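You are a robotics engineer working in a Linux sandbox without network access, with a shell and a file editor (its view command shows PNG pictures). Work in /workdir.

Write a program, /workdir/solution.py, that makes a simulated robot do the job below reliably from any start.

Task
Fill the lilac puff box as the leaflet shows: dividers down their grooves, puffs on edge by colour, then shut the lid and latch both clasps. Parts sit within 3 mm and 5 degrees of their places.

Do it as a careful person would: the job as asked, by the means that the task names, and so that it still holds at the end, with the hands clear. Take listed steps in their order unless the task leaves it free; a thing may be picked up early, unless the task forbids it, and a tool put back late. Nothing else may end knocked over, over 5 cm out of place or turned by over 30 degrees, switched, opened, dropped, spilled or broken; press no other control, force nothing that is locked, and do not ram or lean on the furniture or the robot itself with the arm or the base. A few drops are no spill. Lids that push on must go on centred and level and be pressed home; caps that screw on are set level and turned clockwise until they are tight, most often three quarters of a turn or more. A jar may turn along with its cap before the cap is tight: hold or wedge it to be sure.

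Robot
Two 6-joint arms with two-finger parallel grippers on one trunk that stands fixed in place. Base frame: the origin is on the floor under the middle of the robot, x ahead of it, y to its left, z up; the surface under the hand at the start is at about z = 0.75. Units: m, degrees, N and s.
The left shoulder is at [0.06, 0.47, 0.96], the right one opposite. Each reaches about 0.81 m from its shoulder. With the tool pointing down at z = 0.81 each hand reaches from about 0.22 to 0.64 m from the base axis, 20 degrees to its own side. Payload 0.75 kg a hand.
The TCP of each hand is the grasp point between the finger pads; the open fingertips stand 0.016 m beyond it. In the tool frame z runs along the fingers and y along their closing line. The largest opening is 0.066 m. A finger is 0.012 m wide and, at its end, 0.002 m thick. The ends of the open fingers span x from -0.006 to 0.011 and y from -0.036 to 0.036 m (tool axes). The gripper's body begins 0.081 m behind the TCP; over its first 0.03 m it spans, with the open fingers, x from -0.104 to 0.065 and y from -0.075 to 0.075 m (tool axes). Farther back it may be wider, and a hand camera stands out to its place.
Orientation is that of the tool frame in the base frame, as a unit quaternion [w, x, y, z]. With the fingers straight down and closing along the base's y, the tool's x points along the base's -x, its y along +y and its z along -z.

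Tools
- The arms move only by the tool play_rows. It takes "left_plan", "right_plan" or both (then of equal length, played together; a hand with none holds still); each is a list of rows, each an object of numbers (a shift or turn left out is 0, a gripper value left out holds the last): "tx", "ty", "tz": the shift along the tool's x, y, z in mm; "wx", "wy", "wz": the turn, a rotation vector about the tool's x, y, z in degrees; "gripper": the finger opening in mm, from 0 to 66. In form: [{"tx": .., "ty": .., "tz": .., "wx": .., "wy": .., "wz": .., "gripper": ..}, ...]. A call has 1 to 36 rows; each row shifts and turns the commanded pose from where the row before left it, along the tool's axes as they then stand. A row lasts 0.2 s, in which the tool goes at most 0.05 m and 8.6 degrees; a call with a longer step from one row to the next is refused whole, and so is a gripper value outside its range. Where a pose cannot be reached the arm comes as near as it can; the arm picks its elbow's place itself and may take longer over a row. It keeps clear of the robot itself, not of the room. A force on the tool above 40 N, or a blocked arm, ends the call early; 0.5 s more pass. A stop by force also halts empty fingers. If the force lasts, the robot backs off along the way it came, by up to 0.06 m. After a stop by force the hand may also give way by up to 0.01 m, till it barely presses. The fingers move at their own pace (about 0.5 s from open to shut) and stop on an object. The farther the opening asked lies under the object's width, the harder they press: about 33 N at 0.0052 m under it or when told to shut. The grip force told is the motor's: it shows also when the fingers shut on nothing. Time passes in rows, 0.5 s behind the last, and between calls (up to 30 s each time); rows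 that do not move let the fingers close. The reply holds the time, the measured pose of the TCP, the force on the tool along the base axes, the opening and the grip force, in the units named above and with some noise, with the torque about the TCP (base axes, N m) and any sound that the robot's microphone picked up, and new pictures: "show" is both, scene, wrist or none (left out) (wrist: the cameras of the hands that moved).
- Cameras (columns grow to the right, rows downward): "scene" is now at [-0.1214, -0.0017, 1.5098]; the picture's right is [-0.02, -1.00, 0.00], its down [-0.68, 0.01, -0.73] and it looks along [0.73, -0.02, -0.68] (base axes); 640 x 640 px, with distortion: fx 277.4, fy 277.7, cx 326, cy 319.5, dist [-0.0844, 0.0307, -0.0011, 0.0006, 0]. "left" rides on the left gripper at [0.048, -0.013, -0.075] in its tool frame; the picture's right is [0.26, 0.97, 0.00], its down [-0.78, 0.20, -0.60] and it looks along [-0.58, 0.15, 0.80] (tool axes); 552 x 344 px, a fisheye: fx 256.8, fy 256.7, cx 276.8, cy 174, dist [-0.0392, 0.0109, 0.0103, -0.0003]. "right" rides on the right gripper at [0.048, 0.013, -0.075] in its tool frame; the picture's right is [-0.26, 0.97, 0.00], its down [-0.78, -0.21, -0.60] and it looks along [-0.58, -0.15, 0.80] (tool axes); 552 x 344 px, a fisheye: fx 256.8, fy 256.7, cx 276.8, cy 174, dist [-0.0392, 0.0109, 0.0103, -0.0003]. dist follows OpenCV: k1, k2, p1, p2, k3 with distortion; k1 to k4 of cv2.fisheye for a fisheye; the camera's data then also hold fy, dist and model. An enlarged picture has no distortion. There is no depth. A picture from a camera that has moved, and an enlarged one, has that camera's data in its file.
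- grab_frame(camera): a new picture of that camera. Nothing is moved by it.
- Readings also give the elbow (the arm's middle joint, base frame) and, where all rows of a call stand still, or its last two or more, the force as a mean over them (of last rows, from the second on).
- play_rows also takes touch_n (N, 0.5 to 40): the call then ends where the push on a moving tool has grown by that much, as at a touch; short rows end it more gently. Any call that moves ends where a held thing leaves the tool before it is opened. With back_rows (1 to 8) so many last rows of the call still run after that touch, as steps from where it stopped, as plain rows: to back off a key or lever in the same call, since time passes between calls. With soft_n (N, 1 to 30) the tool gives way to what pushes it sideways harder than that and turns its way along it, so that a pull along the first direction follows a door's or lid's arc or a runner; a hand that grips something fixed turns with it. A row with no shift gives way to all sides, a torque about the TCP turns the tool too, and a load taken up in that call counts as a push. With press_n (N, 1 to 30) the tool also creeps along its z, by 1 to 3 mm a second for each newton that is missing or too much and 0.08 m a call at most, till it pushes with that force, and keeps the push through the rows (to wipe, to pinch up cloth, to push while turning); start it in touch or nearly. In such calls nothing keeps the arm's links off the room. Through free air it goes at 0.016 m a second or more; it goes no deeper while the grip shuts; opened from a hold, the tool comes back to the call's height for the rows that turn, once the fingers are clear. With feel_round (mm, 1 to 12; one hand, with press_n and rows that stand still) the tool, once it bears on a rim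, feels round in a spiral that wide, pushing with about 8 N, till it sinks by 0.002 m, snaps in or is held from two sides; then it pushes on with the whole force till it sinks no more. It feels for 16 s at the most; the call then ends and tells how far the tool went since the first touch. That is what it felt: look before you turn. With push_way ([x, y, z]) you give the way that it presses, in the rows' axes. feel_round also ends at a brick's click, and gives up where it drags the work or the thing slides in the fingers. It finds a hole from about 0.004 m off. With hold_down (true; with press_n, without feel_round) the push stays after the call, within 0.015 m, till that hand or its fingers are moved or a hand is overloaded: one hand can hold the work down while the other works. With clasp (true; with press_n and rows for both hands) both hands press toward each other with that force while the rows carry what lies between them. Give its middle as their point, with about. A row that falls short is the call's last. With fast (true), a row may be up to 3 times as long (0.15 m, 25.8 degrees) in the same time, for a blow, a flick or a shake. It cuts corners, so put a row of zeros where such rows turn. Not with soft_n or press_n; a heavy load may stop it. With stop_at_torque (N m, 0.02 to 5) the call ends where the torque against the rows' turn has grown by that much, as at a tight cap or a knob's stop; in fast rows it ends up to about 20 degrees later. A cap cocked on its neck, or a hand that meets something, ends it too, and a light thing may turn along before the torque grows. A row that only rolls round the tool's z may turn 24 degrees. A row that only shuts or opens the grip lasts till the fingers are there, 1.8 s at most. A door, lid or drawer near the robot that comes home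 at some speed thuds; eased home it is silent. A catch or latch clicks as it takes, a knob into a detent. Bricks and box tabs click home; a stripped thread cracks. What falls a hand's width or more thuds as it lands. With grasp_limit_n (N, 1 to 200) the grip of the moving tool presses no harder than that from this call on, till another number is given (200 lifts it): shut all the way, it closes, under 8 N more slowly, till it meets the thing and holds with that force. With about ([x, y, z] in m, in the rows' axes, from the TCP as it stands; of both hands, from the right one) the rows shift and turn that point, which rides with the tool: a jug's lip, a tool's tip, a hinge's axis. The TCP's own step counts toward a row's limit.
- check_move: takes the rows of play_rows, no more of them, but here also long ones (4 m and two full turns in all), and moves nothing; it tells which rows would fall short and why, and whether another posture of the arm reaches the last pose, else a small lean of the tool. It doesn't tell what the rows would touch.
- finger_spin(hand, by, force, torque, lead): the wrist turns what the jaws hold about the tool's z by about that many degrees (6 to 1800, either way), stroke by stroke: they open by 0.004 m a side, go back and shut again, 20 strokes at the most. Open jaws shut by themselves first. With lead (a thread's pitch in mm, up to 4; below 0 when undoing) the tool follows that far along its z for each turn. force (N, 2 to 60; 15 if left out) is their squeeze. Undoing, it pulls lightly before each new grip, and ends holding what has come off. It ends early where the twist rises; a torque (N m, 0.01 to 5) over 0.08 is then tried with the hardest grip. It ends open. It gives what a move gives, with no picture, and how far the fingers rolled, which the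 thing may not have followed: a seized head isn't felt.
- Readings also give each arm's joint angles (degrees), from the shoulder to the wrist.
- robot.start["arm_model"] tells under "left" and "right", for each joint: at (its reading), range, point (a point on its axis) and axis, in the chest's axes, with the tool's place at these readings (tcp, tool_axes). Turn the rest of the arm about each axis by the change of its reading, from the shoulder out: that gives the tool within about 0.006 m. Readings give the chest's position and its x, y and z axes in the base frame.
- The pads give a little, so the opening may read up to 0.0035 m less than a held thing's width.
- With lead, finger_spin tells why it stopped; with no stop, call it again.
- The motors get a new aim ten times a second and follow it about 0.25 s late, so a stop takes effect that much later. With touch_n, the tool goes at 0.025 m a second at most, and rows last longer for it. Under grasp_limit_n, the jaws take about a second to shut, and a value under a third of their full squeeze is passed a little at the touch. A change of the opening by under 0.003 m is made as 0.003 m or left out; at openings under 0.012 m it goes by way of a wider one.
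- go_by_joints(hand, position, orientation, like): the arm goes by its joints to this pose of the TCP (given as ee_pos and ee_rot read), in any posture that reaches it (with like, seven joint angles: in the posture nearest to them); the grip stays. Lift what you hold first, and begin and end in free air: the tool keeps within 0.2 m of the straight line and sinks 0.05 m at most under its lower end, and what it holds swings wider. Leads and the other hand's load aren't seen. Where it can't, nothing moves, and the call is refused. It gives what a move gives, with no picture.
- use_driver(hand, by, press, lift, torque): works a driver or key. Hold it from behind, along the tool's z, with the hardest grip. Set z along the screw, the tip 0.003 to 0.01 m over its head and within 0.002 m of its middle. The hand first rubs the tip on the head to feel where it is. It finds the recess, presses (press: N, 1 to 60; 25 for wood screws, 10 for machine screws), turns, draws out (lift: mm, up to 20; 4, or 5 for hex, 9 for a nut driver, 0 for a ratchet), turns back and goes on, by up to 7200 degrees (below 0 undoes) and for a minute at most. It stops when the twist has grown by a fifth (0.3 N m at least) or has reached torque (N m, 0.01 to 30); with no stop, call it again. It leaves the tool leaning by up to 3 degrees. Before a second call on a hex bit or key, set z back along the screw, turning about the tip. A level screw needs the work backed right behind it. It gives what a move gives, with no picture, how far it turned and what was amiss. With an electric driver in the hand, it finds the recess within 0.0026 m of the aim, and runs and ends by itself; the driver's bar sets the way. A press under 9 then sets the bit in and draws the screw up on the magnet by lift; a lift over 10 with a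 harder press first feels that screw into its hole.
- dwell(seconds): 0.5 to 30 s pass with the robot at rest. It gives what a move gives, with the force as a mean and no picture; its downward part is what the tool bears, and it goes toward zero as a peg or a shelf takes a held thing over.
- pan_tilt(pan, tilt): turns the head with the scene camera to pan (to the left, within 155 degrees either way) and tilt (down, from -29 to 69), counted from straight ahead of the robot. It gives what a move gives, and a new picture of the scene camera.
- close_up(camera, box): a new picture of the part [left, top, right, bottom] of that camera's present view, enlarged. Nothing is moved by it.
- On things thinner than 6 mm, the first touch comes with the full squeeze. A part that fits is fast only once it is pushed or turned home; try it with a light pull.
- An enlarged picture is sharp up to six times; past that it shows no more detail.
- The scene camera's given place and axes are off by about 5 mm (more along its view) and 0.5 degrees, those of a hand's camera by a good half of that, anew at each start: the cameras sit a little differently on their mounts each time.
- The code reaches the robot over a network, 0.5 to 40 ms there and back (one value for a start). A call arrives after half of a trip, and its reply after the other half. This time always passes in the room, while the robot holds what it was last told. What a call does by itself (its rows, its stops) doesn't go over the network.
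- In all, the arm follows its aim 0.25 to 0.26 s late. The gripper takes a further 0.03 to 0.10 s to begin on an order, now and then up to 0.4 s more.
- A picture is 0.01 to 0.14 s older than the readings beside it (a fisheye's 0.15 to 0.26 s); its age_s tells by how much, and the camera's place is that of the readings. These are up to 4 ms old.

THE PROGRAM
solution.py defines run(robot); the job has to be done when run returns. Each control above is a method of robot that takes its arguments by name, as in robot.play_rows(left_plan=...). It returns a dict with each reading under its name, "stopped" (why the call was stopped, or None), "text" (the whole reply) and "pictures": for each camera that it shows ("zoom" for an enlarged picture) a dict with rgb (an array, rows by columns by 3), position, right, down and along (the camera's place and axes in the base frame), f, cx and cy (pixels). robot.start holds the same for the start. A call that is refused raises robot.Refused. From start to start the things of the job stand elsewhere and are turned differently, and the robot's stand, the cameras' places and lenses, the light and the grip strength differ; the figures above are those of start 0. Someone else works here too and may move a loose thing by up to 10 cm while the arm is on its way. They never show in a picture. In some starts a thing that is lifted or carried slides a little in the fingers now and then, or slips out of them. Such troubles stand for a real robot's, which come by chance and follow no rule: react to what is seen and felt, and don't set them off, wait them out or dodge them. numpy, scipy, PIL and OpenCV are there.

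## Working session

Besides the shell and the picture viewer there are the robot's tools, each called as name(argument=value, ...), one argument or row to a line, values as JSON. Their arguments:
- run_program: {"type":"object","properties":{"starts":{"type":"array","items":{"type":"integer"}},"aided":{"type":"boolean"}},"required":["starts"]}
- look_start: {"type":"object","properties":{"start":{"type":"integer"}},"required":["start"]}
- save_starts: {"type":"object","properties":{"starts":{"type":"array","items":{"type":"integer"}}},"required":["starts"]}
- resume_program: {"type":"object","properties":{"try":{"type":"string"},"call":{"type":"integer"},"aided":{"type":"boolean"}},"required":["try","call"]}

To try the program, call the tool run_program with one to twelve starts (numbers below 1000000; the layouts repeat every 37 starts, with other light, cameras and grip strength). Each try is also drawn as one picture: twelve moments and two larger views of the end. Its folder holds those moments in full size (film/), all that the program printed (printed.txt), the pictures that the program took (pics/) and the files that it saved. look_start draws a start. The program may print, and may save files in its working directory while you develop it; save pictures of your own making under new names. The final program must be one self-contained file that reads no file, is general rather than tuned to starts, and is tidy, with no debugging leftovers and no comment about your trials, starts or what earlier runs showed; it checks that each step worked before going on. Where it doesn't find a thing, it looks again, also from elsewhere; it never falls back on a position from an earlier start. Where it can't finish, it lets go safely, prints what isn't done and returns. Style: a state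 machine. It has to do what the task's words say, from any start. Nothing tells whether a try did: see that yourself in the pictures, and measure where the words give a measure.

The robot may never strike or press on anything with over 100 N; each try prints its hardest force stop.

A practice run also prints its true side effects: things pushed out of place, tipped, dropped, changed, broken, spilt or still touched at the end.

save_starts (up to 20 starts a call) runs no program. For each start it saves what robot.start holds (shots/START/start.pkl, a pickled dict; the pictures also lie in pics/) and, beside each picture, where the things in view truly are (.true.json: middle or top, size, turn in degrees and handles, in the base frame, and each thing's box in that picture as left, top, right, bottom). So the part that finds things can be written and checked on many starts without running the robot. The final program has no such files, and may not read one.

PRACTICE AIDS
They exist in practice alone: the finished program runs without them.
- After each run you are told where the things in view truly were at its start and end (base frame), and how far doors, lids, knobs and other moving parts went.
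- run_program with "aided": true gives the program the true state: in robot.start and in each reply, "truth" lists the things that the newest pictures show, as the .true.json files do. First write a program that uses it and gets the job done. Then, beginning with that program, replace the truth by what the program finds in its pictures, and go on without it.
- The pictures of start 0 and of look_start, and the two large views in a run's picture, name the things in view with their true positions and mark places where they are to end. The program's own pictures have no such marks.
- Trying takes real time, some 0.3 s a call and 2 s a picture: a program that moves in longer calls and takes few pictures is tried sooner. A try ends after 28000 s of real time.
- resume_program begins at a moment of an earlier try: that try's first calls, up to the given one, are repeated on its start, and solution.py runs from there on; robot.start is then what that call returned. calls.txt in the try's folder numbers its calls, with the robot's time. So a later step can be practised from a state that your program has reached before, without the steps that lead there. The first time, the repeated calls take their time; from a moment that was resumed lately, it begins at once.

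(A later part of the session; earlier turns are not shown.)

```bash
cd /workdir && wc -l src/*.py && cat build.sh && cat src/geo.py
```

```text
   341 src/arm.py
    63 src/dbg.py
    49 src/dev_arm.py
   288 src/geo.py
   892 src/job.py
    15 src/kin_test.py
   147 src/log.py
    15 src/p1.py
     7 src/p10.py
    22 src/p11.py
    13 src/p2.py
    16 src/p3.py
    23 src/p4.py
    31 src/p5.py
    19 src/p6.py
    55 src/p7.py
    32 src/p8.py
    52 src/p9.py
     2 src/r1.py
     2 src/s15.py
     2 src/s18.py
   557 src/things.py
   193 src/track.py
    42 src/x1.py
    26 src/x2.py
    58 src/x3.py
    66 src/x4.py
    77 src/x5.py
    22 src/x6.py
    41 src/x7.py
    52 src/x8.py
    15 src/y0.py
  3235 total
#!/bin/bash
cd /workdir; cat src/geo.py src/track.py src/things.py src/arm.py $(for f in "$@"; do echo src/$f.py; done) > solution.py; python -m py_compile solution.py
from collections import Counter
from contextlib import suppress
from functools import cached_property
from itertools import product

import cv2
import numpy as np
from scipy.optimize import linear_sum_assignment
from scipy.spatial.transform import Rotation as Rot

# ---------------------------------------------------------------- rigid motions

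def rot(axis, degrees):
    i, j = {'x': (1, 2), 'y': (2, 0), 'z': (0, 1)}[axis]
    R = np.eye(3)
    R[i, i] = R[j, j] = np.cos(np.radians(degrees))
    R[j, i] = np.sin(np.radians(degrees))
    R[i, j] = -R[j, i]
    return R


def pose(R=np.eye(3), p=(0, 0, 0)):
    T = np.eye(4)
    T[:3, :3] = R
    T[:3, 3] = p
    return T


def shift(x=0.0, y=0.0, z=0.0):
    return pose(p=(x, y, z))


def turn(axis, degrees):
    return pose(rot(axis, degrees))


def inv(T):
    return pose(T[:3, :3].T, -T[:3, :3].T @ T[:3, 3])


def apply(T, points):
    return np.asarray(points, float) @ T[:3, :3].T + T[:3, 3]


def from_vec(v):
    """Pose from three shifts (m) and a rotation vector (rad)."""
    return pose(Rot.from_rotvec(v[3:6]).as_matrix(), v[:3])


def to_vec(T):
    return np.r_[T[:3, 3], Rot.from_matrix(T[:3, :3]).as_rotvec()]


def yaw_of(T):
    return float(np.degrees(np.arctan2(-T[0, 1], T[1, 1])))


def flat_pose(x, y, z, yaw):
    return pose(rot('z', yaw), (x, y, z))


def unit(v):
    v = np.asarray(v, float)
    return v / np.linalg.norm(v, axis=-1, keepdims=True)


def apart(A, B):
    """The level distance between two frames."""
    return float(np.linalg.norm((A - B)[:2, 3]))


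def gap_to_block(points, half):
    """Signed distances of points from a block round the origin."""
    d = np.abs(points) - half
    return np.linalg.norm(np.maximum(d, 0), axis=-1) + np.minimum(d.max(-1), 0)


DOWN = pose(np.diag([-1.0, 1.0, -1.0]))

# ---------------------------------------------------------------- arm kinematics

SIDE = {'left': 1.0, 'right': -1.0}
UPPER_ARM = (0.05955, 0.3)
FOREARM = 0.3
HAND = 0.1998
JOINT_LOW = np.radians([-175, -104, 2, -175, -105, -175])
JOINT_HIGH = np.radians([175, 70, 178, 175, 126, 175])
EASY_LOW = np.radians([-171, -100, 6, -110, 18, -171])
EASY_HIGH = np.radians([171, 66, 174, 110, 122, 171])
TIP = shift(0.0038, 0, 0.0164)
HAND_OUTLINE = np.array([(x, s * y, z) for x, y in ((0.025, 0.06), (-0.03, 0.06), (0.07, 0.02), (-0.104, 0.02))
                         for s in (-1, 1) for z in (-0.081, -0.111)])
FINGERS = np.array([(x, s * y, TIP[2, 3] - h) for h in 0.06 * np.linspace(0, 1, 8) ** 1.5
                    for x in np.linspace(-0.0012 - 0.354 * h, 0.0088 + 0.189 * h, 3)
                    for y in (0.097 * h + 1e-5, 0.459 * h + 0.0016) for s in (-1, 1)])


def hand_points(poses, openings):
    """Points on the fingers and on the body of a hand, for many poses and openings at once."""
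    fingers = FINGERS + np.sign(FINGERS) * (0, 0.5, 0) * np.reshape(openings, (-1, 1, 1))
    points = np.concatenate([fingers, np.tile(HAND_OUTLINE, (len(fingers), 1, 1))], 1)
    return points @ poses[:, :3, :3].transpose(0, 2, 1) + poses[:, None, :3, 3]


def hands_apart(other, opening):
    """How near a hand with some opening comes to another one, at a pose in its frame."""
    hands = hand_points(np.array([np.eye(4), other]), (opening, 0.02))
    return np.linalg.norm(hands[0][:, None] - hands[1], axis=2).min()


def shoulder(name):
    return np.array([0.06, 0.47 * SIDE[name], 0.96])


def forward(name, q):
    c, s = np.cos(q), np.sin(q)
    rz = lambda i: np.array([[c[i], -s[i], 0], [s[i], c[i], 0], [0, 0, 1]])
    ry = lambda i: np.array([[c[i], 0, s[i]], [0, 1, 0], [-s[i], 0, c[i]]])
    upper = rz(0) @ ry(1)
    fore = upper @ ry(2)
    tool = fore @ rz(3) @ ry(4) @ rz(5)
    p = shoulder(name) + upper @ [UPPER_ARM[0], 0, UPPER_ARM[1]] + FOREARM * fore[:, 2] + HAND * tool[:, 2]
    return pose(tool, p)


def wrist_reach(name, T):
    return float(np.linalg.norm(T[:3, 3] - HAND * T[:3, 2] - shoulder(name)))


def inverse(name, T):
    """Joint angles (elbow up, wrist bent down) for a tool pose, whatever their limits."""
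    w = T[:3, 3] - HAND * T[:3, 2] - shoulder(name)
    upper, bend = np.hypot(*UPPER_ARM), np.arctan2(*UPPER_ARM)
    c = np.clip((w @ w - upper ** 2 - FOREARM ** 2) / (2 * upper * FOREARM), -1, 1)
    elbow = np.arccos(c)
    q = np.zeros(6)
    q[0] = np.arctan2(w[1], w[0])
    q[1] = np.arctan2(np.hypot(w[0], w[1]), w[2]) - np.arctan2(FOREARM * np.sin(elbow), upper + FOREARM * c) - bend
    q[2] = elbow + bend
    M = (rot('z', np.degrees(q[0])) @ rot('y', np.degrees(q[1] + q[2]))).T @ T[:3, :3]
    q[3] = np.arctan2(M[1, 2], M[0, 2])
    q[4] = np.arccos(np.clip(M[2, 2], -1, 1))
    q[5] = np.arctan2(M[2, 1], -M[2, 0])
    return q


def strain_of(name, T):
    """How far a tool pose lies beyond an arm's easy reach, or too near the robot's own body."""
    q, hand = inverse(name, T), apply(T, HAND_OUTLINE)
    trunk = np.minimum(0.16 - hand[:, 0], 0.93 - hand[:, 2])
    turret = np.minimum(0.1 - np.linalg.norm(hand[:, :2] - shoulder(name)[:2], axis=1), 1.0 - hand[:, 2])
    joints = np.maximum(EASY_LOW - q, q - EASY_HIGH)
    return max(0.0, wrist_reach(name, T) - 0.588, trunk.max(), turret.max(), 0.1 * joints.max())


def hand_at(T, tilt=0.0):
    """The tool pose with the fingertips at a frame's origin, closing along its y, the wrist leaning toward its -x."""
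    return T @ turn('y', -tilt) @ DOWN @ inv(TIP)

# ---------------------------------------------------------------- pictures

class View:
    """A picture with its camera model; T is the camera's pose as the robot reads it, box the box's pose in it."""

    def __init__(self, picture, cast=None):
        self.cast, self.likenesses, self.box = cast, {}, None
        self.rgb = picture['rgb']
        self.h, self.w = self.rgb.shape[:2]
        axes = np.column_stack([picture[k] for k in ('right', 'down', 'along')])
        u, _, vt = np.linalg.svd(axes)
        self.T = pose(u @ vt, picture['position'])
        self.f = np.array([picture['f'], picture.get('fy', picture['f'])], float)
        self.c = np.array([picture['cx'], picture['cy']], float)
        self.model = picture.get('model')
        self.dist = np.array(picture.get('dist', ()), float)

    def distort(self, xy):
        r2 = np.sum(xy * xy, -1, keepdims=True)
        k = self.dist
        if self.model == 'fisheye':
            r = np.sqrt(r2) + 1e-12
            t = np.arctan(r)
            return xy / r * t * (1 + t * t * (k[0] + t * t * (k[1] + t * t * (k[2] + t * t * k[3]))))
        if self.model and len(k):
            x, y = xy[..., :1], xy[..., 1:]
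            skew = np.concatenate([2 * k[2] * x * y + k[3] * (r2 + 2 * x * x),
                                   k[2] * (r2 + 2 * y * y) + 2 * k[3] * x * y], -1)
            return xy * (1 + r2 * (k[0] + r2 * (k[1] + r2 * k[4]))) + skew
        return xy

    def pixels(self, points):
        """Pixels of points that are given in the camera's own frame."""
        points = np.asarray(points, float)
        return self.distort(points[..., :2] / np.maximum(points[..., 2:], 1e-3)) * self.f + self.c

    def project(self, points):
        return self.pixels(apply(inv(self.T), points))

    def rays(self, uv):
        """Directions of pixels in the camera's own frame."""
        want = (np.asarray(uv, float) - self.c) / self.f
        xy = want.copy()
        if self.model:
            for _ in range(30):
                gain = 1 + np.sum(xy * xy, -1, keepdims=True) if self.model == 'fisheye' else 1
                xy = xy + (want - self.distort(xy)) * np.sqrt(gain)
        return np.concatenate([xy, np.ones_like(xy[..., :1])], -1)

    def on_plane(self, uv, z):
        d = self.rays(uv) @ self.T[:3, :3].T
        return self.T[:3, 3] + d * (z - self.T[2, 3]) / d[..., 2:]

    @cached_property
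    def smooth(self):
        return cv2.GaussianBlur(self.rgb.astype(np.float32), (0, 0), 0.7)

    @cached_property
    def white(self):
        """The colour of the pale table top."""
        rgb = self.smooth[::4, ::4].reshape(-1, 3) + 1
        cast = np.median(rgb[rgb.sum(1) >= np.percentile(rgb.sum(1), 70)], 0) if self.cast is None else self.cast
        top = (rgb / cast).max(1)
        pale = (rgb / cast).min(1) > 0.8 * top
        pale |= pale.sum() < 100
        table = rgb[pale & (top >= np.percentile(top[pale], 60))]
        if self.cast is not None:
            return cast * np.median(table[:, 1]) / cast[1]
        blue = table[:, 2] / table[:, 1]
        return np.median(table[blue <= np.percentile(blue, 60)], 0)

    @cached_property
    def grey(self):
        """Brightness, with the table at 1."""
        return (self.smooth / self.white).max(2)

    @cached_property
    def hidden(self):
        """Where the black robot covers the picture."""
        rgb = self.smooth / self.white
        dark = (self.grey < 0.42) & (self.grey - rgb.min(2) < 0.2 * self.grey + 0.03)
        dark = cv2.morphologyEx(dark.astype(np.uint8), cv2.MORPH_OPEN, np.ones((5, 5), np.uint8))
        return cv2.dilate(dark, np.ones((5, 5), np.uint8)) > 0

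    @cached_property
    def logs(self):
        return np.log(self.smooth / self.white + 0.025).astype(np.float32)

    @cached_property
    def darkness(self):
        return -self.logs.max(2)

    @cached_property
    def hue(self):
        """Logarithms of red and of blue over green, zero on the table."""
        return self.logs[..., [0, 2]] - self.logs[..., 1:2]

    @cached_property
    def tint(self):
        return np.where(self.hidden[..., None], np.float32('nan'), self.hue)

    @cached_property
    def shade(self):
        shade = np.log(self.grey + 0.025).astype(np.float32)
        shade[self.hidden] = np.nan
        return shade

    @cached_property
    def tones(self):
        return np.dstack([3 * self.tint, self.shade])

    @cached_property
    def vivid(self):
        return np.linalg.norm(self.tint, axis=2).astype(np.float32)

    @cached_property
    def lilac(self):
        return np.ascontiguousarray(self.tint[..., 1])

    @cached_property
    def plastic(self):
        """The lilac tint, unknown on things of a strong colour."""
        strong = (np.linalg.norm(self.hue - np.float32([0.04, 0.1]), axis=2) > 0.27).astype(np.uint8)
        strong = cv2.dilate(cv2.morphologyEx(strong, cv2.MORPH_OPEN, np.ones((3, 3), np.uint8)), np.ones((5, 5), np.uint8))
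        return np.where(strong > 0, np.float32('nan'), self.lilac)

    @cached_property
    def wood(self):
        return self.tint[..., 0] - self.tint[..., 1]
```

```bash
cd /workdir && cat src/things.py
```

```text
# ---------------------------------------------------------------- the things, in their own frames

TABLE = 0.75
GROOVES = [0.088, 0.044, 0.0, -0.044, -0.088]
SEAT_HEIGHT = 0.031
RIM_HEIGHT = 0.058
CLASPS = [0.075, -0.075]
PUFF_RADIUS = 0.027
PUFF_TINTS = {'brown': (0.40, -0.21), 'purple': (0.28, 0.64), 'pink': (0.73, 0.23),
              'yellow': (0.20, -1.27), 'green': (-0.60, -0.44), 'blue': (-0.50, 0.30)}
RIBBON_WIDTH = 26
FACET = 22.5
LEAFLET_ORDER = ['brown', 'purple', 'pink', 'yellow', 'green', 'blue']
PLACES = [(colour, 0.11 - 0.044 * k + side) for k, colour in enumerate(LEAFLET_ORDER) for side in (0.0088, -0.0088)]
HINGE = shift(0.053, 0, 0.0582)
WIDE = 0.03
DIVIDER_GRIP = 0.009
PUFF_GRIP = 0.018


def edge_points(a, b, inward, spacing):
    side = line_points(a, b, spacing)
    return np.hstack([side, np.tile(inward, (len(side), 1))])


def frame_lines(half_x, half_y, z, gap, spacing):
    """The four straight sides of a level rectangle, with inward directions."""
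    sides = [((s * half_x, gap - half_y, z), (s * half_x, half_y - gap, z), (-s, 0, 0)) for s in (-1, 1)]
    sides += [((gap - half_x, s * half_y, z), (half_x - gap, s * half_y, z), (0, -s, 0)) for s in (-1, 1)]
    return np.vstack([edge_points(*side, spacing) for side in sides])


def moved_lines(T, lines):
    return np.hstack([apply(T, lines[:, :3])] + [lines[:, k:k + 3] @ T[:3, :3].T for k in range(3, lines.shape[1], 3)])


def lid_pose(angle):
    return HINGE @ turn('y', angle) @ inv(HINGE)


def stepped_outline(eye, steps):
    """The outline of a stack of slabs; steps are (half x, half y, z) of their edges."""
    lines = []
    for axis, s in ((0, -1), (0, 1), (1, -1), (1, 1)):
        step = max(steps, key=lambda e: (e[axis] - s * eye[axis]) / (eye[2] - e[2]))
        a, b, inward = np.array(step, float), np.array(step, float), np.zeros(3)
        a[axis] = b[axis] = s * step[axis]
        b[1 - axis] -= 0.004
        a[1 - axis] = -b[1 - axis]
        inward[axis] = -s
        lines.append(edge_points(a, b, inward, 0.006))
    return np.vstack(lines)


def hull_lines(eye, corners, spacing):
    """The outline of a convex body as the eye sees it, with inward directions."""
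    rays = unit(corners - eye)
    axes = np.linalg.svd(rays.mean(0)[None])[2]
    seen = rays @ axes[1:].T / np.maximum(rays @ unit(rays.mean(0)), 0.05)[:, None]
    hull = corners[cv2.convexHull(seen.astype(np.float32), returnPoints=False)[:, 0]]
    lines = np.vstack([line_points(a, b, spacing) for a, b in zip(hull, np.roll(hull, -1, 0))])
    return np.hstack([lines, unit(corners.mean(0) - lines[:, :3])])


def corners_of(xs, ys, zs):
    return np.array([(x, y, z) for x in xs for y in ys for z in zs], float)


def band_lines(eye, centre, count=48):
    """The part of a puff's dark band that faces the eye; the puff's axis is y."""
    a = np.linspace(0, 2 * np.pi, count, endpoint=False)
    out = np.column_stack([np.cos(a), 0 * a, np.sin(a)])
    points = centre + PUFF_RADIUS * out
    lines = np.hstack([points, np.column_stack([-np.sin(a), 0 * a, np.cos(a)])])
    return lines[np.sum(unit(eye - points) * out, 1) > 0.4]


PUFF_SHAPE = (0.0222, 0.0045, 0.008)


def puff_outline(eye, count=56):
    """Points, directions and inward normals of a puff's outline as the eye sees it."""
    flat, round_, half = PUFF_SHAPE
    sight = unit(-eye)
    u = unit(np.cross(sight, [1e-3, 1, 0]))
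    a = np.linspace(0, 2 * np.pi, 720, endpoint=False)[:, None]
    across = np.cos(a) * u + np.sin(a) * np.cross(sight, u)
    n = across
    for _ in range(4):
        stretched = n * [round_, half, round_]
        points = flat * unit(n * [1, 0, 1] + 1e-9) + unit(stretched) * [round_, half, round_]
        size = np.sum(points * across, 1) / (np.linalg.norm(eye) + points @ sight)
        n = unit(across - size[:, None] * sight)
    seen = (points - eye) / ((points - eye) @ sight)[:, None]
    run = np.r_[0, np.cumsum(np.linalg.norm(np.diff(seen, axis=0), axis=1))]
    run = run / run[-1] + 1.5 * a[:, 0] / (2 * np.pi)
    at = np.linspace(0, run[-1], count, endpoint=False)
    points, n = (np.column_stack([np.interp(at, run, c) for c in v.T]) for v in (points, n))
    return np.hstack([points, unit(np.cross(n, points - eye)), -n])


def in_sight(points, eye):
    """Which points, in the box's frame, are not hidden behind a wall or a divider."""
    inside = np.all(np.abs(points) < (0.049, 0.133, RIM_HEIGHT), 1)
    passing = points + (eye - points) * (RIM_HEIGHT - points[:, 2:]) / (eye[2] - points[:, 2:])
    middle = (np.floor(points[:, 1] / 0.044) + 0.5) * 0.044
    return ~inside | (np.abs(passing[:, 0]) < 0.0462) & (np.abs(passing[:, 1] - middle) < 0.0205)


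class Divider:
    """A plate that the hand's camera sees almost edge on: its first picture, taken at a known depth, tells how
    it lies between the pads, and later ones how it has slid in their plane."""
    name = 'divider'
    thinnest, thickest, narrow, squash = 0.0005, 0.004, 1.0, 0.95
    play = np.r_[0.002, 0.0005, 0.00002, np.radians([0.7, 0.7, 0.5]), 0.15]
    later_play = np.r_[0.002, 0.00002, 0.002, np.radians([0.02, 2, 0.02]), 0.1]
    half = np.array([0.0465, 0.00115, 0.027])

    def edges(self, view, T, reach):
        eye, (x, y, z) = inv(T)[:3, 3], self.half
        s = np.sign(eye[1])
        sides = [((0.005 - x, d, z), (x - 0.005, d, z), 0.003) for d in (-y, y)]
        sides += [((0.002 - x, s * y, -z), (x - 0.002, s * y, -z), 0.003)]
        for end in (-x, x):
            sides.append(((end, s * y, 0.002 - z), (end, s * y, z - 0.005), 0.002))
            if eye[0] / end > 1.1:
                sides.append(((end, -s * y, 0.002 - z), (end, -s * y, z - 0.005), 0.002))
                sides.append(((end, -y / 3, -z), (end, y / 3, -z), 0.0002))
        lines = np.vstack([line_points(*side) for side in sides])
        return find_steps(view, view.tones, T, lines, reach, 0.04)

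    @staticmethod
    def regrip(u):
        """A way for another hand to take it, picked by three numbers u between -1 and 1: a turn of its frame, and the tool in that."""
        return turn('y', 180 * (u[1] > 0)) @ turn('z', 180 * (u[2] > 0)), hand_at(shift(0.012 * u[0], 0, DIVIDER_GRIP), 14)


class LooseDivider(Divider):
    """A divider as it shows from any side, to be found and taken up again."""
    corners = corners_of((-1, 1), (0,), (-1, 1))[[0, 2, 3, 1]] * Divider.half
    face = corners_of(np.linspace(-0.8, 0.8, 7), (0,), np.linspace(-0.3, 0.7, 4)) * Divider.half
    doubt = np.r_[0.005, 0.004, 0.005, np.radians([7, 7, 7])]

    def edges(self, view, T, reach):
        eye, (x, y, z) = inv(T)[:3, 3], self.half
        near, lines = np.sign(eye[1]) * y, []
        for s in (-1, 1):
            faces = (near, -near) if s * eye[2] > z + 0.5 * abs(eye[1]) else (-near,) if s * eye[2] > z else (near,)
            lines += [line_points((0.004 - x, face, s * z), (x - 0.004, face, s * z), 0.004) for face in faces]
            face = -near if s * eye[0] > x else near
            lines.append(line_points((s * x, face, 0.004 - z), (s * x, face, z - 0.004), 0.0025))
        lines, P = np.vstack(lines), view.T @ T
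        sunk = (apply(P, lines[:, :3])[:, 2] < TABLE + 0.018) & (abs(P[2, 1]) < 0.3) & (P[2, 3] > TABLE + 0.02)
        return find_steps(view, view.tones, T, lines[~sunk], reach, 0.03)

    def guesses(self, view):
        """Poses near the table in which it would fill plain pale patches of a picture."""
        pale = cv2.GaussianBlur(np.nan_to_num(view.shade - 3 * view.vivid, nan=-3), (0, 0), 1.0)
        found, kept = [], []
        for level in np.r_[-1.0:-0.2:0.1, -0.2:0.4:0.02]:
            for quad, first in product(quadrangles(pale > level), (0, 1)):
                rays = view.rays(np.roll(quad, first, 0))[:, :2].copy()
                solved = cv2.solvePnPGeneric(self.corners[:, [0, 2, 1]].copy(), rays, np.eye(3), None, flags=cv2.SOLVEPNP_IPPE)
                found += [(miss[0] * view.f[0], view.T @ from_vec(np.r_[t[:, 0], r[:, 0]]) @ turn('x', 90)) for r, t, miss in zip(*solved[1:])]
        for miss, P in sorted(found, key=lambda guess: guess[0]):
            fresh = all(np.linalg.norm((P - Q)[:3, 3]) > 0.01 or np.abs(np.diag(inv(Q) @ P)).min() < 0.96 for Q in kept)
            if miss < 6 and -0.04 < self.clearance(P) < 0.08 and fresh:
                kept.append(P)
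        return kept

    def match(self, view, guess, doubt, reach):
        """How well it shows near a guessed pose, from 0 to 1, and its pose there; what is hidden counts half."""
        fit = Fit(view, self.edges, lambda x: inv(view.T) @ guess @ from_vec(x), doubt, reach)
        coloured = np.mean(sample(view.vivid, view.pixels(apply(fit.T, self.face))[None]) > 0.15)
        shown = np.sum(fit.met * np.sqrt(fit.found[:, 7])) * min((1 - coloured) / 0.7, 1)
        return (shown + 0.5 * max(50 - len(fit.found), 0)) / max(len(fit.found), 50), view.T @ fit.T

    def sightings(self, views, seats):
        """How well two pictures agree on poses, found from its outline or near some seats, and those poses."""
        cocked = [P @ shift(z=0.01 * abs(s)) @ turn('y', 12 * s) for P in seats for s in (0, -1, 1)]
        for first, second in (views, views[::-1]):
            for guess in self.guesses(first) + cocked:
                quality, P = self.match(first, guess, self.doubt, 10)
                if quality > 0.55:
                    other, P = self.match(second, P, 0.4 * self.doubt, 6)
                    quality, P = self.match(first, P, 0.4 * self.doubt, 6)
                    if self.clearance(P) > -0.012:
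                        yield (quality + other) / 2, P

    def clearance(self, P):
        """How far its lowest corner is above the table."""
        return apply(P, self.corners)[:, 2].min() - TABLE

    def gap(self, points):
        return gap_to_block(points, self.half)

    def by_faces(self, P, u):
        """Ways to take it at P, as for a puff; a hand that comes askew will have to pass it on."""
        across = np.sign(u[0]) * P[:3, 1]
        along = downward(across, 50 * u[1])
        sideways, slopes_ = np.cross(across, along), along @ P[:3, [0, 2]]
        rim = np.min(self.half[[0, 2]] / (np.abs(slopes_) + 1e-6), 1, keepdims=True)
        tips = P[:3, 3] - (rim - 0.018) * along + 0.018 * u[2] * sideways
        tilt = np.degrees(np.arcsin(np.sign(slopes_[:, 1:]) * (sideways @ P[:3, 2:3]).clip(-1, 1)))
        poses = tool_poses(across, along, tips)
        return 0.018 + 0.004 * u[4], poses, poses, np.minimum(((tilt - 14) / 16) ** 2, 8) + u[2] ** 2

    def by_rim(self, P, u):
        """Likewise across its long edges, near an end, so that the other hand has room in the middle."""
        across = np.sign(u[0]) * P[:3, 2]
        along = downward(across, 40 * u[1])
        tips = P[:3, 3] + 0.028 * np.sign(u[2]) * P[:3, 0] + 0.001 * along
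        poses = tool_poses(across, along, tips)
        return 0.0635 + 0.0025 * u[4], poses, poses, 6 + 20 * (along @ P[:3, :1]) ** 2 + (u[4] - 1) ** 2 / 2


class Puff:
    """A foam disc whose axis is y; a grip makes it thinner, or narrower along its x."""
    thinnest, thickest, narrow, squash = 0.005, 0.018, 1.0, 0.97
    play = later_play = np.r_[0.002, 0.0007, 0.002, np.radians([1.5, 0.01, 1.5]), 0.1]
    stances = [turn('z', yaw) @ turn('x', lean) for lean, step in ((0, 30), (30, 45), (60, 72), (90, 360))
               for yaw in range(0, 360 if lean else 180, step)]

    def __init__(self, colour):
        self.colour, self.name, self.covering = colour, colour + ' puff', None

    def uncovered(self, rows, eye):
        """Leaves out the points that the covering fingers hide."""
        if self.covering is None:
            return rows
        held, opening = self.covering
        return rows[~behind_fingers(apply(held, rows[:, :3]), apply(held, eye), opening)]

    def likeness(self, view):
        if self.colour not in view.likenesses:
            want = np.float32(PUFF_TINTS[self.colour])
            size = np.linalg.norm(want)
            along, across = view.hue @ want / size, view.hue @ (want[::-1] * np.float32([1, -1])) / size
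            view.likenesses[self.colour] = (np.minimum(along, size) - np.minimum(np.abs(across), 0.5)) / size
        return view.likenesses[self.colour]

    def colouring(self, view):
        return np.clip(self.likeness(view), 0, 1)

    def patch(self, eye):
        return patch_of(self.uncovered(puff_outline(eye), eye), 0.0015)

    def edges(self, view, T, reach):
        eye = np.linalg.inv(T)[:3, 3]
        rows = find_steps(view, self.likeness(view), T, puff_outline(eye), reach, 0.05)
        band = band_lines(eye, np.zeros(3), 72)
        if len(band):
            rows = np.vstack([rows, find_ridges(view, view.darkness, T, band, 0.002, reach, 0.08)])
        if view.box is not None:
            rows = rows[in_sight(apply(inv(view.box) @ T, rows[:, :3]), inv(view.box)[:3, 3])]
        return self.uncovered(rows, eye)

    def blank(self, view, T):
        """Leaves a known puff of this colour out of all later fits to a picture."""
        if T[2, 3] > 0.04:
            outline = view.pixels(apply(T, 1.03 * puff_outline(inv(T)[:3, 3])[:, :3]))
            cv2.fillConvexPoly(self.likeness(view), np.rint(outline).astype(np.int32), float('nan'))

    def patches(self, view):
        """Frames at a height near the table where patches of this colour and about this size show."""
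        coloured = cv2.morphologyEx((self.colouring(view) > 0.62).astype(np.uint8), cv2.MORPH_OPEN, np.ones((3, 3), np.uint8))
        coloured = cv2.morphologyEx(coloured, cv2.MORPH_CLOSE, np.ones((9, 9), np.uint8))
        stats, middles = (a[1:] for a in cv2.connectedComponentsWithStats(coloured)[2:])
        rays = view.rays(middles) @ view.T[:3, :3].T
        depths = (TABLE + 0.04 - view.T[2, 3]) / np.minimum(rays[:, 2], -1e-3)
        areas = stats[:, cv2.CC_STAT_AREA] * (depths / view.f[0]) ** 2
        return [pose(p=view.T[:3, 3] + d * ray) for d, ray, area in zip(depths, rays, areas) if 0.0002 < area < 0.008 and d < 1.3]

    @staticmethod
    def height(P):
        """How far the middle of a puff at P is above its lowest point."""
        return PUFF_SHAPE[2] + (PUFF_RADIUS - PUFF_SHAPE[2]) * np.hypot(P[0, 1], P[1, 1])

    @staticmethod
    def gap(points):
        flat, round_, half = PUFF_SHAPE
        section = np.stack([np.hypot(points[..., 0], points[..., 2]), points[..., 1]], -1)
        return gap_to_block(section, (flat, half - round_)) - round_

    @staticmethod
    def by_faces(P, u):
        """Ways to take a puff at P, each picked by seven numbers u between -1 and 1: the openings, the tool's
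        poses on the way in and at the end, and how poorly they hold."""
        across, opening = np.sign(u[0]) * P[:3, 1], 0.023 + 0.005 * u[4]
        along = downward(across, 45 * u[1])
        tips = P[:3, 3] - (0.017 + 0.003 * u[2]) * along + 0.35 * (opening - 0.016) * u[3] * across
        return opening, tool_poses(across, along, tips), tool_poses(across, along, tips), u[2] ** 2

    @staticmethod
    def by_rim(P, u):
        """Likewise across its rim; on the way in, a finger may roll it away from a wall."""
        across = np.cos(np.pi * u[0]) * P[:3, 0] + np.sin(np.pi * u[0]) * P[:3, 2]
        along, aside = downward(across, 45 * u[1]), 0.014 * u[3] ** 3 * across
        tips = P[:3, 3] + (0.002 + 0.004 * u[2]) * along + aside + 0.003 * u[6] * np.cross(across, along)
        entry = tips - (0.016 * along + 0.5 * (1 + u[5]) * aside) * (1 - (along @ P[:3, 1:2]) ** 2)
        poor = 4 + 2 * (u[2] - 0.5) ** 2 + 3 * u[3] ** 6 + u[6] ** 2
        return 0.061 + 0.005 * u[4], tool_poses(across, along, entry), tool_poses(across, along, tips), poor

    def ribbon(self, view, T):
        """The angle about the axis at which the ribbon breaks the dark band, or None."""
        eye = inv(T)[:3, 3]
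        angles = np.degrees(np.arctan2(eye[0], eye[2])) + np.arange(-52, 45, 0.5)
        a, y = np.radians(angles), np.array([[-0.55], [-0.4], [0.4], [0.55], [-0.1], [0.0], [0.1]])
        r = PUFF_SHAPE[0] + PUFF_SHAPE[1] * np.sqrt(1 - y * y)
        rim = np.dstack([r * np.sin(a), PUFF_SHAPE[2] * self.squash * y + 0 * a, r * np.cos(a)])
        strip = -sample(view.darkness, view.pixels(apply(T, rim)))
        plain = np.nan_to_num(0.5 - np.clip((strip[:4].mean(0) - strip[4:].mean(0)) / 0.45, 0, 1))
        scores = np.convolve(plain, np.ones(2 * RIBBON_WIDTH + 1))
        return angles[0] + (scores.argmax() - RIBBON_WIDTH) / 2 if scores.max() > 3 else None


def quadrangles(mask):
    """The corners of those middling patches of a mask that have about four sides."""
    mask = cv2.morphologyEx(mask.astype(np.uint8), cv2.MORPH_OPEN, np.ones((5, 5), np.uint8))
    for outline in cv2.findContours(mask, cv2.RETR_LIST, cv2.CHAIN_APPROX_SIMPLE)[0]:
        if 800 < cv2.contourArea(outline) < 60000 and len(cv2.convexHull(outline)) >= 4:
            quad = cv2.approxPolyN(outline.astype(np.float32), 4).reshape(-1, 2)
            if len(quad) == 4 and cv2.contourArea(outline) > 0.8 * cv2.contourArea(quad):
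                yield quad


def downward(across, tilts):
    """Directions square to the given ones, tilted away from the steepest."""
    level = unit(np.cross(across, [1e-4, 0, 1]))
    return np.cos(np.radians(tilts)) * np.cross(across, level) + np.sin(np.radians(tilts)) * level


def tool_poses(across, along, tips):
    T = np.tile(np.eye(4), (len(tips), 1, 1))
    T[:, :3] = np.stack([np.cross(across, along), across, along, tips], -1)
    return T @ inv(TIP)


def patch_of(outline, margin):
    """Points just inside and just outside an outline, with their signs."""
    points = [outline[::3, :3] + d * margin * outline[::3, 6:9] for d in (1, 3, -1, -3)]
    return np.vstack(points), np.repeat([1, 1, -1, -1], len(points[0])) / (2 * len(points[0]))


def behind_fingers(points, eye, opening):
    """Which points, in a tool's frame, its fingers hide from an eye."""
    p = points[:, None] + np.linspace(0, 0.04, 21)[:, None] * unit(eye - points)[:, None]
    x, out, h = p[..., 0], np.abs(p[..., 1]) - opening / 2, TIP[2, 3] - p[..., 2]
    return np.any((h > -0.002) & (out > -0.0015) & (out < 0.459 * h + 0.004) & (x > -0.003 - 0.354 * h) & (x < 0.011 + 0.189 * h), 1)


def finger_lines(eye, opening):
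    """The outline of both fingertips in the tool frame, with inward directions."""
    lines = []
    for s in (-1, 1):
        y = s * (opening / 2 - 0.00013)
        near, far = np.array([0.0088, y + s * 0.0017, 0.0164]), np.array([-0.0012, y, 0.0164])
        pieces = [(near, near + 0.026 * np.array([0.189, s * 0.459, -1]), (-1, 0, 0))]
        if s * (y - eye[1]) > 0.004:
            pieces += [(far, far + 0.026 * np.array([-0.354, s * 0.097, -1]), (0, s, 0)),
                       (far + [0.001, 0, 0], far + [0.009, 0, 0], (0, s, 0))]
        lines += [edge_points(a, b, inward, np.linalg.norm(b - a) / 12)[1:] for a, b, inward in pieces]
    return np.vstack(lines)


class Box:
    name = 'box'
    turns = range(-75, 76, 15)

    def __init__(self):
        self.pose, self.home, self.seen = None, None, False
        self.lid, self.dividers, self.puffs, self.latched = 180.0, set(), {}, set()
        rim, lid_rim = frame_lines(0.0489, 0.13315, 0.0565, 0.007, 0.004), frame_lines(0.0489, 0.1332, 0.06015, 0.007, 0.007)
        self.rim, self.lid_rim = (lines[self.plain(lines)] for lines in (rim, lid_rim))
        self.ribs = np.vstack([line_points((x, y + d, 0.005), (x, y + d, 0.045), 0.007)
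                               for x in (-0.0446, 0.0446) for y in GROOVES for d in (-0.003, 0.003)])

    @staticmethod
    def plain(lines):
        """Which points of a rim are clear of the catches and the hinges."""
        x, y = lines[:, 0], np.abs(lines[:, 1])
        catch = (x < -0.048) & (np.abs(y - 0.075) < 0.016)
        hinge = (x > 0.048) & ((y < 0.012) | (np.abs(y - 0.096) < 0.012))
        return ~catch & ~hinge

    def colouring(self, view):
        return np.clip(view.lilac / 0.09, 0, 1) * (np.abs(view.tint[..., 0] - 0.05) < 0.15)

    def patch(self, eye):
        body = stepped_outline(eye, [(0.05, 0.134, 0.0), (0.05, 0.134, 0.058)])
        if self.lid > 150:
            lid = stepped_outline(eye - [0.106, 0, 0], [(0.05, 0.134, 0.047), (0.05, 0.134, 0.058)])
            body = np.vstack([body[body[:, 6] >= 0], moved_lines(shift(0.106), lid[lid[:, 6] <= 0])])
        return patch_of(body, 0.006)

    def edges(self, view, T, reach):
        return (self.open_edges if self.lid else self.shut_edges)(view, T, reach)

    def gap(self, points, at):
        """Signed distances from the open box; for a part at a point within it, all but that hollow counts as solid."""
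        over = points[..., 2] - RIM_HEIGHT
        if abs(at[1]) < 0.1327 and abs(at[0]) < 0.049:
            walls = [-0.1327, 0.1327] + [GROOVES[k] for k in self.dividers]
            low, high = max(y for y in walls if y <= at[1]), min(y for y in walls if y > at[1])
            hollow = gap_to_block(points - (0, (low + high) / 2, 1.004), (0.0472, (high - low) / 2 - 0.00115, 1))
            ribs = [gap_to_block(np.abs(points - (0, y, 0)) - (0.045, 0, 0), (0.002, 0.004, 0.05)) for y in GROOVES]
            return np.min([np.maximum(over, -hollow)] + ribs, 0)
        if abs(at[1]) < 0.1327 and abs(at[0] - 0.106) < 0.049:
            return np.maximum(over, -gap_to_block(points - (0.106, 0, 1.048), (0.0472, 0.1315, 1)))
        return gap_to_block(points - (0.053, 0, 0), (0.1036, 0.135, RIM_HEIGHT))

    def floor(self, point):
        """The height of the lowest surface under a point of the base frame."""
        return 0.004 * np.all(np.abs(apply(inv(self.pose), point)[:2]) < (0.049, 0.133))

    def divider_offset(self, view, camera, k):
        """How far from its seat a divider's top edge shows to a camera that stands beside it, or None."""
        T = inv(camera) @ self.pose
        eye = inv(T)[:3, 3]
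        y = GROOVES[k] + np.sign(GROOVES[k] - eye[1]) * Divider.half[1]
        top = edge_points((-0.04, y, RIM_HEIGHT), (0.04, y, RIM_HEIGHT), (0, eye[1] - y, 0), 0.003)
        reach = np.ceil(0.0045 * view.f[0] / np.linalg.norm(top[:, :3].mean(0) - eye))
        found = best_peaks(find_steps(view, -view.lilac, T, top, reach, 0.02))
        rays = view.rays(found[found[:, 7] > 0, 3:5]) @ T[:3, :3]
        offsets = eye[1] + rays[:, 1] * (RIM_HEIGHT - eye[2]) / rays[:, 2] - y
        return float(np.percentile(np.abs(offsets), 60)) if len(offsets) >= 8 else None

    def clasp_front(self, view, camera, y):
        """How far out from the box's middle a yellow clasp stands, or None if none shows."""
        C = inv(self.pose) @ camera
        rays = view.rays(np.argwhere((view.hue[..., 1] < -0.5) & (view.grey > 0.2))[:, ::-1]) @ C[:3, :3].T
        points = C[:3, 3] + rays * (0.046 - C[2, 3]) / rays[:, 2:]
        out = -points[(np.abs(points[:, 1] - y) < 0.009) & (np.abs(points[:, 0] + 0.075) < 0.025), 0]
        return float(np.percentile(out, 99)) if len(out) > 100 else None

    def shut_edges(self, view, T, reach):
        corners = np.vstack([corners_of((-x, x), (-y, y), (z,)) for x, y, z in (
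            (0.0506, 0.131, 0), (0.048, 0.1338, 0), (0.0502, 0.1325, 0.0715), (0.0475, 0.1353, 0.0715))])
        bead = edge_points((-0.0472, -0.12, 0.0694), (-0.0472, 0.12, 0.0694), (-1, 0, 0), 0.005)
        plain = np.where(view.hue[..., 1] < -0.5, np.float32('nan'), view.shade)
        return np.vstack([find_steps(view, view.plastic, T, hull_lines(inv(T)[:3, 3], corners, 0.005), reach, 0.02),
                          find_steps(view, plain, T, bead, reach, 0.04), *self.divider_tops(view, T, reach)])

    def divider_tops(self, view, T, reach):
        tops = [line_points((-0.036, GROOVES[k], RIM_HEIGHT), (0.036, GROOVES[k], RIM_HEIGHT), 0.012) for k in self.dividers]
        return [find_ridges(view, view.shade, T, np.vstack(tops), 0.0023, reach, 0.06)] if tops else []

    def open_edges(self, view, T, reach):
        eye = inv(T)[:3, 3]
        outside = np.sum((eye - self.rim[:, :3]) * -self.rim[:, 6:9], 1)
        grazing = np.abs(outside) < 0.25 * (eye[2] - 0.0565)
        lines = np.vstack([self.rim[~grazing], moved_lines(lid_pose(self.lid), self.lid_rim)])
        found = [find_ridges(view, view.plastic, T, lines, 0.0035, reach, 0.015)]
        if grazing.any():
            clean = self.rim[grazing]
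            clean[:, 6:9] *= np.where(outside[grazing] > 0, -1, 1)[:, None]
            clean[:, :3] -= 0.00183 * clean[:, 6:9]
            found.append(find_steps(view, view.plastic, T, clean, reach, 0.012))
        sight = np.abs(eye - self.ribs[:, :3])
        ribs = self.ribs[(sight[:, 1] < 0.7 * sight[:, 0]) & (sight[:, 0] > 0.3 * sight[:, 2])]
        if len(ribs) and view.f[0] / np.linalg.norm(eye) > 1200:
            found.append(find_ridges(view, view.plastic, T, ribs, 0.0018, reach, 0.012))
        return np.vstack(found + self.divider_tops(view, T, reach))


class Stand:
    """A stepped wooden plate with slots."""
    turns = range(-75, 91, 15)

    def __init__(self):
        self.pose, self.seen, self.full = None, False, set(range(len(self.slots)))

    def colouring(self, view):
        return np.clip(np.maximum(view.wood / 0.25, view.vivid / 0.2 - 1.5), 0, 1)

    def patch(self, eye):
        return patch_of(stepped_outline(eye, self.steps), 0.005)

    def gap(self, points, at):
        return np.min([gap_to_block(points, step) for step in self.steps[1:]], 0)

    def edges(self, view, T, reach):
        plate = find_steps(view, view.wood, T, stepped_outline(inv(T)[:3, 3], self.steps), reach, 0.05)
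        return np.vstack([plate, self.contents(view, T, reach)]) if self.full else plate


class Rack(Stand):
    name = 'rack'
    steps = [(0.0695, 0.1093, 0.0), (0.0695, 0.1093, 0.008), (0.0595, 0.098, 0.02)]
    slots = [np.array([0.0, y, 0.035]) for y in (0.076, 0.038, 0.0, -0.038, -0.076)]

    def gap(self, points, at):
        return np.min([super().gap(points, at)] + [gap_to_block(points - self.slots[k], Divider.half) for k in self.full], 0)

    def contents(self, view, T, reach):
        tops = [line_points(self.slots[k] + [-0.042, 0, 0.027], self.slots[k] + [0.042, 0, 0.027], 0.006)
                for k in self.full]
        return find_ridges(view, view.shade, T, np.vstack(tops), 0.002, reach, 0.06)


class Tray(Stand):
    name = 'tray'
    steps = [(0.1215, 0.1092, 0.0), (0.1215, 0.1092, 0.008), (0.1115, 0.099, 0.02)]
    slots = [np.array([x, y, 0.035]) for x in (-0.08, 0.0, 0.08) for y in (0.078, 0.026, -0.026, -0.078)]
    colours = None

    def contents(self, view, T, reach):
        bands = np.vstack([band_lines(inv(T)[:3, 3], self.slots[k], 36) for k in self.full])
        return find_ridges(view, -view.shade, T, bands[bands[:, 2] > 0.025], 0.003, reach, 0.08)

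    def sort_colours(self, view, camera):
        """Tells each slot's colour from a picture of the full tray, two puffs to a colour."""
        T = inv(camera) @ self.pose
        tints = []
        for slot in self.slots:
            band = band_lines(inv(T)[:3, 3], slot)[:, :3]
            rim = band[band[:, 2] > 0.035]
            uv = view.pixels(apply(T, np.vstack([rim + [0, d, 0] for d in (-0.004, 0.004)])))
            seen = sample(view.tint, uv[None])[0]
            seen = seen[np.isfinite(seen[:, 0])]
            tints.append(np.median(seen, 0) if len(seen) > 3 else (np.nan, np.nan))
        wanted = np.array([PUFF_TINTS[colour] for colour, _ in PLACES])
        cost = np.nan_to_num(np.linalg.norm(np.array(tints)[:, None] - wanted, axis=2), nan=0.5)
        self.colours = [PLACES[k][0] for k in linear_sum_assignment(cost)[1]]


def planar(x):
    return flat_pose(x[0], x[1], 0, np.degrees(x[2]))


def find_on_table(view, thing, others):
    """The thing's pose on the table, away from others, from a picture of the head camera; or None.
    Once a hand's camera has seen the thing, it is sought only round that place."""
    xs, ys = np.arange(0.1, 0.8, 0.01), np.arange(-0.7, 0.7, 0.01)
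    grid = np.dstack(np.meshgrid(xs, ys, indexing='ij') + (np.full((len(xs), len(ys)), TABLE + 0.02),))
    amount = cv2.GaussianBlur(np.nan_to_num(sample(thing.colouring(view), view.project(grid))), (0, 0), 5)
    for other in others:
        amount[np.linalg.norm(grid - other.pose[:3, 3], axis=2) < 0.2] = 0
    if thing.seen:
        amount[np.linalg.norm(grid - thing.pose[:3, 3], axis=2) > 0.18] = 0
    trials = []
    for _ in range(1 if thing.seen else 3):
        centre = grid[np.unravel_index(amount.argmax(), amount.shape)]
        amount[np.linalg.norm(grid - centre, axis=2) < 0.17] = 0
        for yaw in thing.turns:
            seed = flat_pose(centre[0], centre[1], TABLE, yaw)
            x, score = search(view, thing, lambda x: inv(view.T) @ seed @ planar(x), np.array([0.04, 0.03, 0.1]), 500)
            if score > 0.45 and all(apart(seed @ planar(x), other.pose) > 0.15 for other in others):
                trials.append((score, seed @ planar(x)))
    best, most = None, 0.2
    for _, seed in sorted(trials, key=lambda t: -t[0])[:5]:
        fit = Fit(view, thing.edges, lambda x: inv(view.T) @ seed @ planar(x) @ shift(z=x[3]),
                  np.array([0.01, 0.01, 0.05, 0.002]), 8)
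        if fit.share > most and fit.count >= 20:
            best, most = seed @ planar(fit.x), fit.share
    return best
```

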